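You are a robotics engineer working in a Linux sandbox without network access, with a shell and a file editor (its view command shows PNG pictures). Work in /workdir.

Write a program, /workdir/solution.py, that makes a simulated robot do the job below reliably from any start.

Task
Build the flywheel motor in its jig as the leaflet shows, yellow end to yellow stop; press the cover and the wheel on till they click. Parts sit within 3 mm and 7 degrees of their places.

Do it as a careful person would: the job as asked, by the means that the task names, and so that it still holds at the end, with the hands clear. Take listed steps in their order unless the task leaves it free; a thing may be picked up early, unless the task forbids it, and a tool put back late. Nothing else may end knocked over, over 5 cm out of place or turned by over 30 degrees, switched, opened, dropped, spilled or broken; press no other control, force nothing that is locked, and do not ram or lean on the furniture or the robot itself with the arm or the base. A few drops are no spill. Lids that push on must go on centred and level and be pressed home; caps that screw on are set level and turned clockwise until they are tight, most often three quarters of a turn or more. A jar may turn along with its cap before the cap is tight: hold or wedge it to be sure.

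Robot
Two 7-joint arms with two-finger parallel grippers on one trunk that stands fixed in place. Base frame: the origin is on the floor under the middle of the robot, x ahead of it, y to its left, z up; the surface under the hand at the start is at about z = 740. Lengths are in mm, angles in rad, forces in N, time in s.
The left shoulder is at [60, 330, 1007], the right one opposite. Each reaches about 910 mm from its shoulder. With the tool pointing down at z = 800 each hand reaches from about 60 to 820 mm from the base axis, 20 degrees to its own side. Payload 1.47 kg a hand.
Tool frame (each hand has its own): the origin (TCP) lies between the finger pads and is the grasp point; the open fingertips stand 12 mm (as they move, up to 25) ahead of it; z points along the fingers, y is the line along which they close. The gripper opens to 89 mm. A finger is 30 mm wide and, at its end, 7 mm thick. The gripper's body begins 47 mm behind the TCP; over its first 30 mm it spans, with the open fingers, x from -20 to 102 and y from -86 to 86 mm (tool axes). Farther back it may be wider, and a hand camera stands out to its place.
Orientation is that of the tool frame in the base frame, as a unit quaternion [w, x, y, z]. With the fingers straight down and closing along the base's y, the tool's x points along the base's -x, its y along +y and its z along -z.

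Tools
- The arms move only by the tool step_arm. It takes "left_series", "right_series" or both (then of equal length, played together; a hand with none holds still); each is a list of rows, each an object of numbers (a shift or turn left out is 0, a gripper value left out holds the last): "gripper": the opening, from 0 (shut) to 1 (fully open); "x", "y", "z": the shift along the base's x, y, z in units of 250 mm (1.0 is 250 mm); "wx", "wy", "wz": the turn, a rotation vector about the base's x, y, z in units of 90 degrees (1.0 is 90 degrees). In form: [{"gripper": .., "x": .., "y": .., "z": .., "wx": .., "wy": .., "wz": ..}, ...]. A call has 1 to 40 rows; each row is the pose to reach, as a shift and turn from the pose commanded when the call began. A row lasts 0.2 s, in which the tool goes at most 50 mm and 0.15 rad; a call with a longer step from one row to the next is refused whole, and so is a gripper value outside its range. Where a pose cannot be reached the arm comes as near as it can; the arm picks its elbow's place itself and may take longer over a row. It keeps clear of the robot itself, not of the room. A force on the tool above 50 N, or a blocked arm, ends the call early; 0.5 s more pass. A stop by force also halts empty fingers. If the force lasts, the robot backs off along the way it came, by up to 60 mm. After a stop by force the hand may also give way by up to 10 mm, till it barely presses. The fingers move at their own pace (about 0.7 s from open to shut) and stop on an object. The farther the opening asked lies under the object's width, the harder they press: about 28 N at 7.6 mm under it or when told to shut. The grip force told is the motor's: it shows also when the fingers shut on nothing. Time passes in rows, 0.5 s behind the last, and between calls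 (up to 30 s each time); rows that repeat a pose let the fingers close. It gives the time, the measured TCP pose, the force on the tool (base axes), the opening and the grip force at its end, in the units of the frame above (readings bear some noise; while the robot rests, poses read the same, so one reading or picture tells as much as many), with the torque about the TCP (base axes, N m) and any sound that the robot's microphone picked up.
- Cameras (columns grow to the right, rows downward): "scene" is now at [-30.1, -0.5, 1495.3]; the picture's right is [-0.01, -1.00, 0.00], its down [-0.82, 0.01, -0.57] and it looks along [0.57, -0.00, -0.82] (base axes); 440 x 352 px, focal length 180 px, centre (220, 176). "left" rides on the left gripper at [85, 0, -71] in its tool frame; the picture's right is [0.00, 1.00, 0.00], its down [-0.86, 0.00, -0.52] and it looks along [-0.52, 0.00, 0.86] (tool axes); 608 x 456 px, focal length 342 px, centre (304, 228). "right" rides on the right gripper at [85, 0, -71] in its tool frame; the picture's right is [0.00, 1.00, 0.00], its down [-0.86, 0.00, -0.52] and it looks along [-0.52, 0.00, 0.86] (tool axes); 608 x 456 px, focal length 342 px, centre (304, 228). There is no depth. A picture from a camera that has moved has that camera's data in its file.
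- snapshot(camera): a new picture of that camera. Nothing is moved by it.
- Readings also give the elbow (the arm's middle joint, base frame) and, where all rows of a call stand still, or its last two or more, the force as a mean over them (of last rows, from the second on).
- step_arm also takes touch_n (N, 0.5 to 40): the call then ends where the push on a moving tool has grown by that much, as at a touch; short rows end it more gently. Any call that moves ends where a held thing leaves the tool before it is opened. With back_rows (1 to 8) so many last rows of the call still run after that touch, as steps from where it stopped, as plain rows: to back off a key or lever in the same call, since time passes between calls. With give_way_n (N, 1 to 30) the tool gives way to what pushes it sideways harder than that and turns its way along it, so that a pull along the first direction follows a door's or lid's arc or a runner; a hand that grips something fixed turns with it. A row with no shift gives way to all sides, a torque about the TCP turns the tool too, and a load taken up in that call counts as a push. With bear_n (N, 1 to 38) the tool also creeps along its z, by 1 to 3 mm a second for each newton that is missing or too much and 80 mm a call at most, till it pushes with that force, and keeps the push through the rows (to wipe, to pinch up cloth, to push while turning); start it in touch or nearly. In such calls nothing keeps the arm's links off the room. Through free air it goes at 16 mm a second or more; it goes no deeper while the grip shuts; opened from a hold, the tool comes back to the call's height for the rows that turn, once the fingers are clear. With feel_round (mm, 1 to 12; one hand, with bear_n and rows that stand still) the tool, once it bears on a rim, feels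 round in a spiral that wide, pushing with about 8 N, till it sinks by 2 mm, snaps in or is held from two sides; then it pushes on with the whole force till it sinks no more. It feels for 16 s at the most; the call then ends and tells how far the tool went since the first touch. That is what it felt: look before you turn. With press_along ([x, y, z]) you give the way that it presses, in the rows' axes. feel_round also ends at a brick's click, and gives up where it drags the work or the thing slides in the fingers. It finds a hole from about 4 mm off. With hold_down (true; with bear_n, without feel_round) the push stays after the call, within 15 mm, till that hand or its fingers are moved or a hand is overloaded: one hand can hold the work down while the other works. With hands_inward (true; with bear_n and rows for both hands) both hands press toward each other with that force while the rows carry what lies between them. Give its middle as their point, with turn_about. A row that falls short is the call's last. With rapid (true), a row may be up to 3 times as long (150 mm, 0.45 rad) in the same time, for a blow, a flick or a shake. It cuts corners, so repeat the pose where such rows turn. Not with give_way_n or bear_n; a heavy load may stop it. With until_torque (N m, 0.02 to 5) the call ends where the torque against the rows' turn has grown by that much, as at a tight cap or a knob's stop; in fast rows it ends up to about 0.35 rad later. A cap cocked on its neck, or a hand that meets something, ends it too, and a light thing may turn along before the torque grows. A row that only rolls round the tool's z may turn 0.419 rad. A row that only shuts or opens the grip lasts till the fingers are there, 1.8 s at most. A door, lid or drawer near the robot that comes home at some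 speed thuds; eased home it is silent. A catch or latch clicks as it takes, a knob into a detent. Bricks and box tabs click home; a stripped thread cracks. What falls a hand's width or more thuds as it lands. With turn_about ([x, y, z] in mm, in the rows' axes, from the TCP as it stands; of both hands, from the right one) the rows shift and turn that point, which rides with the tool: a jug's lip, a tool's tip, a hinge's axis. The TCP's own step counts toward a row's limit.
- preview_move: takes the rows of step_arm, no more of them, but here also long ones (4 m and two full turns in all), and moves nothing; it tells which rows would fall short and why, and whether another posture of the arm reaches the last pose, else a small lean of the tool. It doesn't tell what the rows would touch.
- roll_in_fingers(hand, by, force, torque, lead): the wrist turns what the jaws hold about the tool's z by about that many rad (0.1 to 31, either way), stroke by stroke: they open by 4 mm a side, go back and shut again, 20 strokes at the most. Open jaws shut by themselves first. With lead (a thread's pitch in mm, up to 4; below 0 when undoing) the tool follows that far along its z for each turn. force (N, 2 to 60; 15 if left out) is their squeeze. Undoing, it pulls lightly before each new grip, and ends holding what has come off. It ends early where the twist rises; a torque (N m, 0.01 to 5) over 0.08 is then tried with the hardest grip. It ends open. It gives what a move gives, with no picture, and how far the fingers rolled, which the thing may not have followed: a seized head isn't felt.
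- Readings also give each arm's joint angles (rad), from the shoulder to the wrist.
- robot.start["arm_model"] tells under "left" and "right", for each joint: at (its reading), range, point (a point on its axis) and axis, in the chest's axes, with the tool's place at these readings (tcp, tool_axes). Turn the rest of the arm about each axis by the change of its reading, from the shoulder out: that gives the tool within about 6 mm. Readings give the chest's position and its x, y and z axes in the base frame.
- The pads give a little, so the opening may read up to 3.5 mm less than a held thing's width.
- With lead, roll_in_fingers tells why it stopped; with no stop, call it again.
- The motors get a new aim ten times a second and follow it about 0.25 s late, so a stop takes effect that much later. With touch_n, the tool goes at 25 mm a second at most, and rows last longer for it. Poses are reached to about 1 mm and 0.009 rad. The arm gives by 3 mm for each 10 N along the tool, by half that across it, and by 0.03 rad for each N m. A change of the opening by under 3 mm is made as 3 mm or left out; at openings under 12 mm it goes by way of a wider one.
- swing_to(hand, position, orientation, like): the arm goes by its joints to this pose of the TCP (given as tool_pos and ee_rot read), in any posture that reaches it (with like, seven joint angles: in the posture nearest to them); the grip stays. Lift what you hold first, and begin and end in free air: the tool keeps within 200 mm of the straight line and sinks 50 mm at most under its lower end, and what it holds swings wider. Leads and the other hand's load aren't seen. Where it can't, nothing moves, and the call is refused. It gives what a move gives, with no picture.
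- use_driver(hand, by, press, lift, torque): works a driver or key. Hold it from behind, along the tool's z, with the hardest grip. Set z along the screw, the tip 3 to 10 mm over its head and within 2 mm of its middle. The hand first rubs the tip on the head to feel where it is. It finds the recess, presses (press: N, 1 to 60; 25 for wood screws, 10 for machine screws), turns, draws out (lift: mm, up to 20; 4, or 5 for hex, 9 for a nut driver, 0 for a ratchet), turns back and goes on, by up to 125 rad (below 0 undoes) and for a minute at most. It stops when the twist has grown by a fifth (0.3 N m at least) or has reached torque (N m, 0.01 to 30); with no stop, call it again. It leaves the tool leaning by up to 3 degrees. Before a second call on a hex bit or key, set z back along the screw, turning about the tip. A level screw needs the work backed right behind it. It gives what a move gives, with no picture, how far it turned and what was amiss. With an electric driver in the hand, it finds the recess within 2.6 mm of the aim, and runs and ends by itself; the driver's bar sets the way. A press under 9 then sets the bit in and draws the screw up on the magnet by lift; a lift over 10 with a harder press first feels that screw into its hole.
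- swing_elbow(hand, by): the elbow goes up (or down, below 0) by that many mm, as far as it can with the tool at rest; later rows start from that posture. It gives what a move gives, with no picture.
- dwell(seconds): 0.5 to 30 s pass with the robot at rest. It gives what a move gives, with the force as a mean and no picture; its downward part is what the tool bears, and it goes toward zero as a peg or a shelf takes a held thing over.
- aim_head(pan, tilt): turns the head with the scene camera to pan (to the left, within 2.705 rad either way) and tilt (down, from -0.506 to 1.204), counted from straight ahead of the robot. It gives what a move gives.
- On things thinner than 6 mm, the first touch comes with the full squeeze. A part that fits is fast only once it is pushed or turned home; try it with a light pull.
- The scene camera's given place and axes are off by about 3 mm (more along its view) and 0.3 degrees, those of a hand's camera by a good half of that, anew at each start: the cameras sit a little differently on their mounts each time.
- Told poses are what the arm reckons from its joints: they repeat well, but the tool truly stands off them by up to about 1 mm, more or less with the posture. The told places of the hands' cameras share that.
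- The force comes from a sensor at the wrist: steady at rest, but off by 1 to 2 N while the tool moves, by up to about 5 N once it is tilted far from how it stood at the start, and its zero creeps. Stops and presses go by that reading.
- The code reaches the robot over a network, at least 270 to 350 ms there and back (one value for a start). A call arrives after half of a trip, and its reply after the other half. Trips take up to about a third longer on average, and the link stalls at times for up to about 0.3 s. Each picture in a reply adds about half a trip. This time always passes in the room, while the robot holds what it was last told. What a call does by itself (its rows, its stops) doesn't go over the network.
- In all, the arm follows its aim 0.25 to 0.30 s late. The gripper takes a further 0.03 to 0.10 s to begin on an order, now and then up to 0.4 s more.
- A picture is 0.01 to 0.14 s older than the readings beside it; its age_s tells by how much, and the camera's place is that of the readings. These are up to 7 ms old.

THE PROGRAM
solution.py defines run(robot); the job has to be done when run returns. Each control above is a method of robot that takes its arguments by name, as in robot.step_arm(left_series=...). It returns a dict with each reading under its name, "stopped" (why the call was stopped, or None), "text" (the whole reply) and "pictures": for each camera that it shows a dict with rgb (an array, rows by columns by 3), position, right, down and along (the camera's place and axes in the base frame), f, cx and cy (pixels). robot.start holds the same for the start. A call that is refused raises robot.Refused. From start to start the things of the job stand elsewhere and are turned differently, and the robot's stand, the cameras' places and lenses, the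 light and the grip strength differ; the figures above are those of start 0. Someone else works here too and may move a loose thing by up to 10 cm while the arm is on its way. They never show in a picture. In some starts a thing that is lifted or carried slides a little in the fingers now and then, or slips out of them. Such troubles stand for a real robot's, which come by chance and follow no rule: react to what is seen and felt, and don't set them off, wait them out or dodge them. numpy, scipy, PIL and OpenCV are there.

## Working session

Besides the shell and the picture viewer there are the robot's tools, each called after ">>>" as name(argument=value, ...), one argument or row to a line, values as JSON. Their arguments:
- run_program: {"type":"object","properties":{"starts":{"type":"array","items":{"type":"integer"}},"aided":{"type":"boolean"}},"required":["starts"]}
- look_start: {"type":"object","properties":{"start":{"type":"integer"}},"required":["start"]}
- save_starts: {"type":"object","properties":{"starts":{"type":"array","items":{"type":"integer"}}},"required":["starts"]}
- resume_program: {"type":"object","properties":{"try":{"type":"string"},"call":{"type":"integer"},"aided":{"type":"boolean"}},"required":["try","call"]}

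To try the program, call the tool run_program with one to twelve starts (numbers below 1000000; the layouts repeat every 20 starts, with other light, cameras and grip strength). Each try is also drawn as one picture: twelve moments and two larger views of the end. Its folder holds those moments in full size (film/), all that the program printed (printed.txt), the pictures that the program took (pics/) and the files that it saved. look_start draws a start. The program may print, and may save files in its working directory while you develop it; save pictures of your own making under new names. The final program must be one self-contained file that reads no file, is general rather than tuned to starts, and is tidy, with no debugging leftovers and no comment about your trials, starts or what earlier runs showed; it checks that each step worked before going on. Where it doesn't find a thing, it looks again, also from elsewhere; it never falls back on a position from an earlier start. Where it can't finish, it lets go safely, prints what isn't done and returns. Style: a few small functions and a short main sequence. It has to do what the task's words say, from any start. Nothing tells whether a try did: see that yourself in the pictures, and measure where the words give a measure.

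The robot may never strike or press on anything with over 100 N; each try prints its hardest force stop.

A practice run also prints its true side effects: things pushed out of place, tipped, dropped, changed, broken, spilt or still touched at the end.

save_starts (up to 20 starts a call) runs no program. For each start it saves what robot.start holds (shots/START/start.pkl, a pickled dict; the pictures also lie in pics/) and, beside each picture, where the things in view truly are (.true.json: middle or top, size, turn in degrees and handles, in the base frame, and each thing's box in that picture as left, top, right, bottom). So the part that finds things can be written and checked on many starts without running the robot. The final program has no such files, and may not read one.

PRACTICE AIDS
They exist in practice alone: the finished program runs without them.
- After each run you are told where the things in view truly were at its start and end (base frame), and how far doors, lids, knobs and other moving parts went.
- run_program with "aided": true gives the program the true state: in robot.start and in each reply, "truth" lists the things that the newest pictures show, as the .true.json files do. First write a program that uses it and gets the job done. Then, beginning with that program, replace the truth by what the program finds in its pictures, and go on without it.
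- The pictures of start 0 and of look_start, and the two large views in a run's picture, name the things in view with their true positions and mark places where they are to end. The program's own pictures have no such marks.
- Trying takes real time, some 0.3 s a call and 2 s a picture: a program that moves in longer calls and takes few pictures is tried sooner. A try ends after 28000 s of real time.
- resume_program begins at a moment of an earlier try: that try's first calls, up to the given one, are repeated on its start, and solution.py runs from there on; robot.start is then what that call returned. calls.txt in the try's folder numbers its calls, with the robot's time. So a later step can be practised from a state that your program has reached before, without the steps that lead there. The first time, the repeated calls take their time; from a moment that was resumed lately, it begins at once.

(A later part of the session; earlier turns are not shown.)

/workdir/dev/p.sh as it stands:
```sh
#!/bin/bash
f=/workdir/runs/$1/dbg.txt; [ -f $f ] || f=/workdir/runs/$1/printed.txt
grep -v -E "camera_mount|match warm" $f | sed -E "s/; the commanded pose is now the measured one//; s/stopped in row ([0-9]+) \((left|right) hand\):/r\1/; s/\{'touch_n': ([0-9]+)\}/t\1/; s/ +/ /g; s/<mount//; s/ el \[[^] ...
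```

```bash
cd /workdir; dev/p.sh 033_start320 | sed -n '/^ *11[0-9] /,/^ *260 /p' | grep -v -E "travel<search|park|PARK|search<" | sed -E 's/\[.stops so far[^]]*\]//' | cut -c1-170 | head -60
```

```text
 113 l case:level<straddle<pick to [406.8 94.4 763.8] yaw 130.9 err [ 0.4 0.3 -0.3] F [-0.2, 0.0, 0.1] op 68.0/0 t5 
 115 l case:grip<pick to [406.8 94.4 763.8] yaw 130.9 err [ 0.4 0.3 -0.1] F [-0.4, 0.0, 0.2] op 54.0/28 
 pick case [ 0.06 0. -23.5 180. ]
 118 l case:level<carry<insert to [406.8 94.4 803.5] yaw 130.9 err [-0.1 -0.2 0.1] F [0.1, 0.2, -0.2] op 54.0/28 
 120 l case:carry<insert to [448.2 94.6 803.5] yaw 90.0 err [-0.3 -0.2 -0.4] F [-0.2, 0.0, -0.3] op 54.0/27 
 122 l case:carry<insert to [448.2 9.1 803.5] yaw 90.0 err [-0.1 -0.5 -0.5] F [-0.1, 0.1, 0.2] op 54.0/27 
 125 l case:carry<insert to [550.2 9.1 803.5] yaw 90.1 err [-42.8 -2.8 5.6] F [-2.5, -1.6, 7.1] op 0.0/22 STOP r8 the held thing left the tool 
 insert case False
 lay_down case False
 126 l case:level<travel<inspect to [507.4 6.3 850. ] yaw 90.2 err [-1. 2.3 -4.9] F [-0.1, 0.2, 0.2] op 0.0/23 STOP r3 the held thing left the tool 
 129 l case:travel<inspect<locate to [507.4 6.3 850. ] yaw 40.1 err [ 0.3 -0.2 0.1] F [0.0, -0.1, 0.4] op 88.8/0 
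 look 14 case:inspect<locate TRUE [476 9 761] foot 740 yaw -90 tilt 12
 132 l case:inspect<locate to [507.5 6.2 850. ] yaw 90.1 err [-0.1 0.4 -0.2] F [0.0, 0.2, 0.2] op 88.8/0 
 look 15 case:inspect<locate TRUE [476 9 761] foot 740 yaw -90 tilt 12
 fit_boxes case [478.02 10.56 740.2 90. ] 0.55
 fit_boxes case [477.98 10.59 740.49 269.99] 0.57
 fit_boxes case [478.07 -2.45 743.78 88.53] 0.37
 fit_boxes case [477.76 3.45 745.06 270.05] 0.4
 fit_boxes case [478.21 13.21 740.8 89.98] 0.52
 fit_boxes case [478.03 10.94 741.33 269.86] 0.54
 fit_boxes case [478.01 10.55 740.28 90. ] 0.58
 measure case [478.01 10.55 740.28 90. ]
 138 l case:travel<inspect<locate to [478. 10.6 850. ] yaw 40.0 err [-0.3 -0.2 0.3] F [-0.1, -0.2, 0.2] op 88.8/0 
 140 l case:travel<inspect<locate to [478. 10.6 810.3] yaw 40.0 err [-0.5 -0.2 0. ] F [-0.1, 0.0, 0.2] op 88.8/0 
 look 16 case:inspect<locate TRUE [476 9 761] foot 740 yaw -90 tilt 12
 143 l case:inspect<locate to [477.8 10.5 810.3] yaw 90.0 err [-0. 0.1 0.2] F [-0.2, 0.0, -0.1] op 88.8/0 
 look 17 case:inspect<locate TRUE [476 9 761] foot 740 yaw -90 tilt 12
 fit_boxes case [476.33 2.05 755.63 91.82] 0.31
 fit_boxes case [476.16 3.02 754.54 271.74] 0.28
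 fit_boxes case [476.3 -10.05 754.56 96.57] 0.23
 fit_boxes case [475.3 -12.73 754.61 276.12] 0.27
 fit_boxes case [477.1 10.66 749.96 91.96] 0.38
 fit_boxes case [476.84 10.74 750.01 271.97] 0.34
 fit_boxes case [477.99 6.28 749.04 89.93] 0.41
 measure case [477.99 6.28 749.04 89.93]
 149 l case:straddle<pick to [478. 6.3 810.3] yaw 89.9 err [-0.1 0.3 0. ] F [0.2, 0.0, 0.2] op 68.0/0 
 153 l case:level<straddle<pick to [478. 6.3 772.8] yaw 89.9 err [-0.4 0.1 -0.4] F [-0.2, 0.0, 0.0] op 68.0/0 t5 
 155 l case:grip<pick to [478. 6.3 772.8] yaw 88.5 err [-6.6 -2.3 -0.3] F [-8.5, -0.7, 3.8] op 9.5/28 
 pick case [ -0.12 -0. -23.36 1.39]
 157 l case:level<carry<lay_down to [471.4 4. 803.4] yaw 89.8 err [6.9 2.3 0.2] F [0.1, 0.2, -0.1] op 6.8/28 
 159 l case:carry<lay_down to [406.7 94.5 803.4] yaw 130.9 err [-0.3 -0. 0.2] F [0.0, -0.1, 0.0] op 6.8/28 
 165 l case:level<lower<lay_down to [406.7 94.5 748.4] yaw 130.9 err [ 0.2 -0.5 25.6] F [0.3, -0.1, 0.9] op 6.8/28 t4 STOP r23 touch 
 lay_down case True
 166 l case:grip<release to [406.7 94.5 774. ] yaw 130.9 err [0.1 0.3 0.1] F [-0.1, 0.0, 0.3] op 18.0/0 
 search case [405.14 95.66 740. 140. ]
 188 l case:travel<inspect<locate to [405.1 95.7 850. ] yaw 90.0 err [-0.3 -0.4 0. ] F [-0.1, 0.0, 0.2] op 88.8/0 
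 190 l case:travel<inspect<locate to [405.1 95.7 810. ] yaw 90.0 err [-0.2 -0.1 0.3] F [-0.2, -0.2, 0.5] op 88.8/0 
 look 22 case:inspect<locate TRUE [404 96 755] foot 740 yaw -38 tilt 0
 193 l case:inspect<locate to [405. 95.6 810.1] yaw 140.0 err [ 0.1 -0.3 0.3] F [-0.1, 0.0, 0.0] op 88.8/0 
 look 23 case:inspect<locate TRUE [404 96 755] foot 740 yaw -38 tilt 0
 fit_boxes case [403.63 96.1 740. 141.58] 0.67
 fit_boxes case [403.56 96.12 740. 321.56] 0.78
 fit_boxes case [410.06 91.09 740. 141.59] 0.5
 fit_boxes case [407.14 93.31 740. 321.59] 0.52
 fit_boxes case [401.13 98.14 740. 141.59] 0.65
 fit_boxes case [403.56 96.12 740. 321.54] 0.68
 right_way_round case [403.56 96.12 740. 321.56]
 fit_boxes case [403.56 96.12 740. 321.56] 0.78
 measure case [403.56 96.12 740. 321.56]
 196 l case:straddle<pick to [403.6 96.1 810.1] yaw 141.6 err [0.2 0.5 0.1] F [0.0, -0.1, 0.1] op 68.0/0 
```

```bash
cd /workdir; dev/p.sh 033_start322 | sed -n '/SHIFTED cover/,/^ *87[0-9] /p' | grep -v -E "travel<search|park|PARK|search<" | cut -c1-190 | head -50
```

```text
SHIFTED cover [356.36 108.91 740. 340.04] gap 15
 745 l cover:travel<survey to [ 500.7 -100.6 850. ] yaw 90.1 err [-0.2 -0.4 0.1] F [0.0, 0.1, -0.3] op 88.7/0 ['hardest press of base, trunk or arm so far: 88 N', 'stops so far: 1']
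 747 l cover:travel<survey to [ 500.7 -100.6 850. ] yaw 90.1 err [-0.2 -0.1 0.1] F [-0.1, 0.0, -0.1] op 88.7/0 ['hardest press of base, trunk or arm so far: 88 N', 'stops so far: 1']
 look 79 cover:survey<mount TRUE [356 109 756] foot 740 yaw -20 tilt 0
 fit_boxes jig [500.38 -89.34 740. 270.12] 1.0
 750 l cover:travel<inspect<locate to [400.3 77.6 850. ] yaw 108.8 err [-0.2 0.1 0.2] F [0.2, 0.3, -0.1] op 88.7/0 ['hardest press of base, trunk or arm so far: 88 N', 'stops so far: 1']
 752 l cover:travel<inspect<locate to [400.3 77.6 810. ] yaw 108.8 err [ 0.1 0.5 -0.5] F [-0.2, 0.2, 0.0] op 88.7/0 ['hardest press of base, trunk or arm so far: 88 N', 'stops so far: 1']
 look 80 cover:inspect<locate TRUE [356 109 756] foot 740 yaw -20 tilt 0
 755 l cover:inspect<locate to [400.4 77.8 809.8] yaw 158.8 err [ 0.4 0.2 -0.1] F [-0.2, 0.2, 0.3] op 88.7/0 ['hardest press of base, trunk or arm so far: 88 N', 'stops so far: 1']
 look 81 cover:inspect<locate TRUE [356 109 756] foot 740 yaw -20 tilt 0
 fit_boxes cover [380.08 96.46 740. 149.33] 0.26
 fit_boxes cover [380.08 96.46 740. 329.33] 0.26
 fit_boxes cover [391.83 92.34 740. 148.87] 0.28
 fit_boxes cover [391.83 92.34 740. 328.87] 0.28
 fit_boxes cover [366.07 107.5 740. 154.42] 0.28
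 fit_boxes cover [366.07 107.5 740. 334.42] 0.28
 right_way_round cover [380.08 96.46 740. 329.33]
 fit_boxes cover [381.75 97.36 740. 335.31] 0.25
 measure cover [381.75 97.36 740. 335.31]
 758 l cover:level<travel<inspect to [400.4 77.8 850. ] yaw 158.8 err [-0.1 -0.7 0.2] F [0.1, 0.3, -0.1] op 88.7/0 ['hardest press of base, trunk or arm so far: 88 N', 'stops so far: 1']
 760 l cover:travel<inspect<locate to [381.8 97.4 850. ] yaw 105.3 err [-0.3 -0.2 -0.4] F [0.1, 0.4, 0.2] op 88.7/0 ['hardest press of base, trunk or arm so far: 88 N', 'stops so far: 1']
 762 l cover:travel<inspect<locate to [381.8 97.4 810. ] yaw 105.3 err [-0.4 0.3 0.2] F [0.0, 0.2, 0.3] op 88.7/0 ['hardest press of base, trunk or arm so far: 88 N', 'stops so far: 1']
 look 82 cover:inspect<locate TRUE [356 109 756] foot 740 yaw -20 tilt 0
 765 l cover:inspect<locate to [381.6 97.5 810.1] yaw 155.3 err [ 0.3 -0.8 0.5] F [-0.3, 0.3, 0.2] op 88.7/0 ['hardest press of base, trunk or arm so far: 88 N', 'stops so far: 1']
 look 83 cover:inspect<locate TRUE [356 109 756] foot 740 yaw -20 tilt 0
 fit_boxes cover [368.31 105.18 740. 159.77] 0.35
 fit_boxes cover [368.31 105.18 740. 339.77] 0.35
 fit_boxes cover [380.96 100.38 740. 159.69] 0.37
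 fit_boxes cover [380.96 100.38 740. 339.69] 0.37
 fit_boxes cover [356.44 109.44 740. 159.85] 0.45
 fit_boxes cover [356.44 109.44 740. 339.85] 0.45
 right_way_round cover [380.96 100.38 740. 339.69]
 fit_boxes cover [379.5 100.97 740. 339.78] 0.38
 measure cover [379.5 100.97 740. 339.78]
 768 l cover:straddle<pick to [379.5 101. 810.1] yaw 159.8 err [ 0.4 -0.1 0. ] F [-0.2, 0.0, 0.1] op 60.9/0 ['hardest press of base, trunk or arm so far: 88 N', 'stops so far: 1']
 772 l cover:level<straddle<pick to [379.5 101. 775.4] yaw 159.8 err [ 0.1 -0.6 -0.3] F [-0.2, 0.3, 0.4] op 60.9/0 t5 ['hardest press of base, trunk or arm so far: 88 N', 'stops so far: 1']
 774 l cover:grip<pick to [379.5 101. 775.4] yaw 159.8 err [ 0.1 -0.7 -0.2] F [-0.2, 0.1, 0.1] op 47.3/28 ['hardest press of base, trunk or arm so far: 88 N', 'stops so far: 1']
 pick cover [ 0.29 -0. -35.1 180. ]
 776 l cover:level<carry<insert to [379.5 101. 805.1] yaw 159.8 err [-0.2 -1.1 0. ] F [-0.3, 0.1, -0.1] op 47.3/28 ['hardest press of base, trunk or arm so far: 88 N', 'stops so far: 1']
 779 l cover:carry<insert to [401.6 40.2 805.1] yaw 90.1 err [-0.1 -0.7 0. ] F [-0.3, 0.3, -0.1] op 47.3/28 ['hardest press of base, trunk or arm so far: 88 N', 'stops so far: 1']
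 782 l cover:carry<insert to [401.9 -89.8 805.1] yaw 90.1 err [ 0.1 -0.8 -0.1] F [-0.2, 0.2, -0.5] op 47.3/28 ['hardest press of base, trunk or arm so far: 88 N', 'stops so far: 1']
 784 l cover:level<carry<insert to [401.9 -89.8 845.1] yaw 90.1 err [ 0.4 -0.6 0.3] F [0.1, 0.1, -0.4] op 47.3/28 ['hardest press of base, trunk or arm so far: 88 N', 'stops so far: 1']
 788 l cover:carry<insert to [500.4 -89.6 845.1] yaw 90.1 err [ 0.1 -0.7 -0.4] F [-0.3, 0.0, -0.2] op 47.3/28 ['hardest press of base, trunk or arm so far: 88 N', 'stops so far: 1']
 791 l cover:level<lower<insert to [500.4 -89.6 784.4] yaw 90.1 err [ 0.4 -0.9 47.6] F [-0.1, 0.5, 0.8] op 47.3/28 t4 STOP r12 touch ['hardest press of base, trunk or arm so far: 88 N', 'sto
 798 FEEL at [498.7 -87.2 809.5] [-0.3, 0.4, 0.4] 47.3 r3 it sank and bears again, or is held from two sides; the comm ['the left tool went since the first touch: [-2.7, 3.3, -22.2]']
 816 FEEL at [493.7 -87.7 809.2] [2.3, 3.2, 5.1] 47.3 ['the left tool went since the first touch: [-4.9, -0.5, 0.1]']
 817 l cover:level<caught<insert to [493.7 -87.7 811.2] yaw 91.5 err [-1.3 -0.2 -1.5] F [1.5, 2.9, 3.0] op 47.3/28 ['hardest press of base, trunk or arm so far: 88 N', 'stops so far: 1']
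 821 l cover:caught<insert to [486.7 -87.9 811.2] yaw 91.5 err [-0.9 -0.2 -1.4] F [0.5, 0.6, 0.8] op 47.3/28 {'touch_n': 3.5} STOP r16 touch ['hardest press of base, trunk or arm so far: 88 
 823 l cover:caught<insert to [493.7 -87.7 811.2] yaw 91.5 err [-0.3 -0.5 -1.3] F [-0.8, 0.9, 0.6] op 47.3/28 ['hardest press of base, trunk or arm so far: 88 N', 'stops so far: 1']
 827 l cover:caught<insert to [500.7 -87.5 811.2] yaw 91.5 err [-0.4 -0.3 -1.4] F [-0.6, 0.4, 0.0] op 47.3/28 {'touch_n': 3.5} ['hardest press of base, trunk or arm so far: 88 N', 'stops so 
```

```bash
cd /workdir; grep -l "hardest press" runs/*/dbg.txt runs/*/printed.txt 2>/dev/null; grep -h -o "hardest press[^']*" runs/*/dbg.txt | sort | uniq -c; n=$(grep -n "hardest press" runs/033_start322/dbg.txt | head -1 | cut -d: -f1); sed -n "$((n-8)),$((n+4))p" runs/033_start322/dbg.txt | cut -c1-330; ls runs/033_start322
```

```text
runs/020_start9/dbg.txt
runs/025_start122/dbg.txt
runs/025_start129/dbg.txt
runs/026_start135/dbg.txt
runs/029_start182/dbg.txt
runs/030_start202/dbg.txt
runs/031_start215/dbg.txt
runs/032_start249/dbg.txt
runs/033_start322/dbg.txt
      1 hardest press of base, trunk or arm so far: 43 N
    141 hardest press of base, trunk or arm so far: 48 N
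     26 hardest press of base, trunk or arm so far: 63 N
    349 hardest press of base, trunk or arm so far: 76 N
    107 hardest press of base, trunk or arm so far: 78 N
    147 hardest press of base, trunk or arm so far: 80 N
    120 hardest press of base, trunk or arm so far: 83 N
    362 hardest press of base, trunk or arm so far: 88 N
    129 hardest press of base, trunk or arm so far: 90 N
     28 hardest press of base, trunk or arm so far: 95 N
  121 l case:level<carry<insert      to [609.2  83.6 803.6] yaw 24.4 err [ 0.4  0.  -0.3] F [0.1, -0.1, -0.4] op 54.1/28 q 0.4,0.6,0.0,1.6,-0.0,0.9,-2.3 el [ 244 1213]   
  129 l case:carry<insert<mount      to [398.3  40.4 803.6] yaw 270.0 err [ 0.   0.  -0.1] F [0.1, 0.1, -0.5] op 54.1/28 q 1.5,0.3,-0.8,2.3,0.3,0.7,2.0 el [ 216 1278]   
  131 l case:carry<insert<mount      to [398.3 -89.6 803.6] yaw 270.0 err [-0.5  0.2 -0.6] F [-0.3, 0.1, -0.3] op 54.1/28 q 1.5,0.5,-0.6,1.9,0.4,0.8,2.2 el [ 146 1236]   
  135 l case:carry<insert<mount      to [500.3 -89.6 803.6] yaw 270.0 err [-0.3  0.7 -0.3] F [-0.2, -0.2, -0.4] op 54.1/27 q 1.2,0.8,-0.6,1.6,0.5,1.0,2.0 el [ 121 1192]   
  141 l case:level<lower<insert      to [500.3 -89.6 768.6] yaw 270.0 err [ 0.4 -0.1  5.5] F [-0.1, 0.1, 0.6] op 54.1/27 q 1.2,0.8,-0.6,1.6,0.5,0.9,2.0 el [ 113 1179] {'touch_n': 4} STOP stopped in row 24 (left hand): touch 
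      insert case True
  142 l case:grip<release<mount      to [500.3 -89.6 774.1] yaw 270.0 err [ 0.4 -0.1  0. ] F [-0.2, 0.2, 0.2] op 64.8/0 q 1.2,0.8,-0.6,1.6,0.5,0.9,2.0 el [ 113 1179]   
  144 l :level<park                  to [500.3 -89.6 850. ] yaw 270.0 err [-0.1  0.2 -0.1] F [-0.2, 0.0, -0.3] op 64.8/0 q 1.3,0.7,-0.6,1.6,0.4,1.0,2.1 el [ 134 1208]   
  152 l :park                        to [ 420  300 1180] yaw 66.7 err [  7.7 -42.7 -34.8] F [-0.2, 0.2, -0.2] op 88.7/0 q 1.2,-0.5,-0.7,1.8,-0.3,1.7,-1.5 el [ 434 1286]  STOP stopped in row 30 (left hand): the arm was blocked (forearm on something outside); the commanded pose is now the measured one ['the left forearm leant on s
  154 PARK left [ 420.1  299.2 1179.8] 44.9 [ 0.5 -0.3 -0.3  1.8 -0.1  1.7 -2.2] None
  156 r flywheel:travel<search<searc to [ 468.2 -288.4 1000. ] yaw -90.0 err [-0.3 -0.4  0.3] F [-0.2, -0.1, 0.0] op 88.7/0 q 0.9,-0.3,-0.7,2.2,-0.2,1.2,-1.3 el [-389 1299]   ['hardest press of base, trunk or arm so far: 88 N', 'stops so far: 1']
  look 12 flywheel:search<search<locate TRUE [ 440 -279  751] foot 744 yaw -71 tilt 0
  159 r flywheel:travel<search<searc to [ 368.2 -288.4 1000. ] yaw -90.0 err [-0.4 -0.7 -0.1] F [-0.2, 0.0, 0.1] op 88.7/0 q 0.8,-0.7,-0.5,2.5,-0.3,1.3,-1.1 el [-456 1263]   ['hardest press of base, trunk or arm so far: 88 N', 'stops so far: 1']
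calls.txt
dbg.txt
film
film.png
log.pkl
pics
printed.txt
solution.py
```

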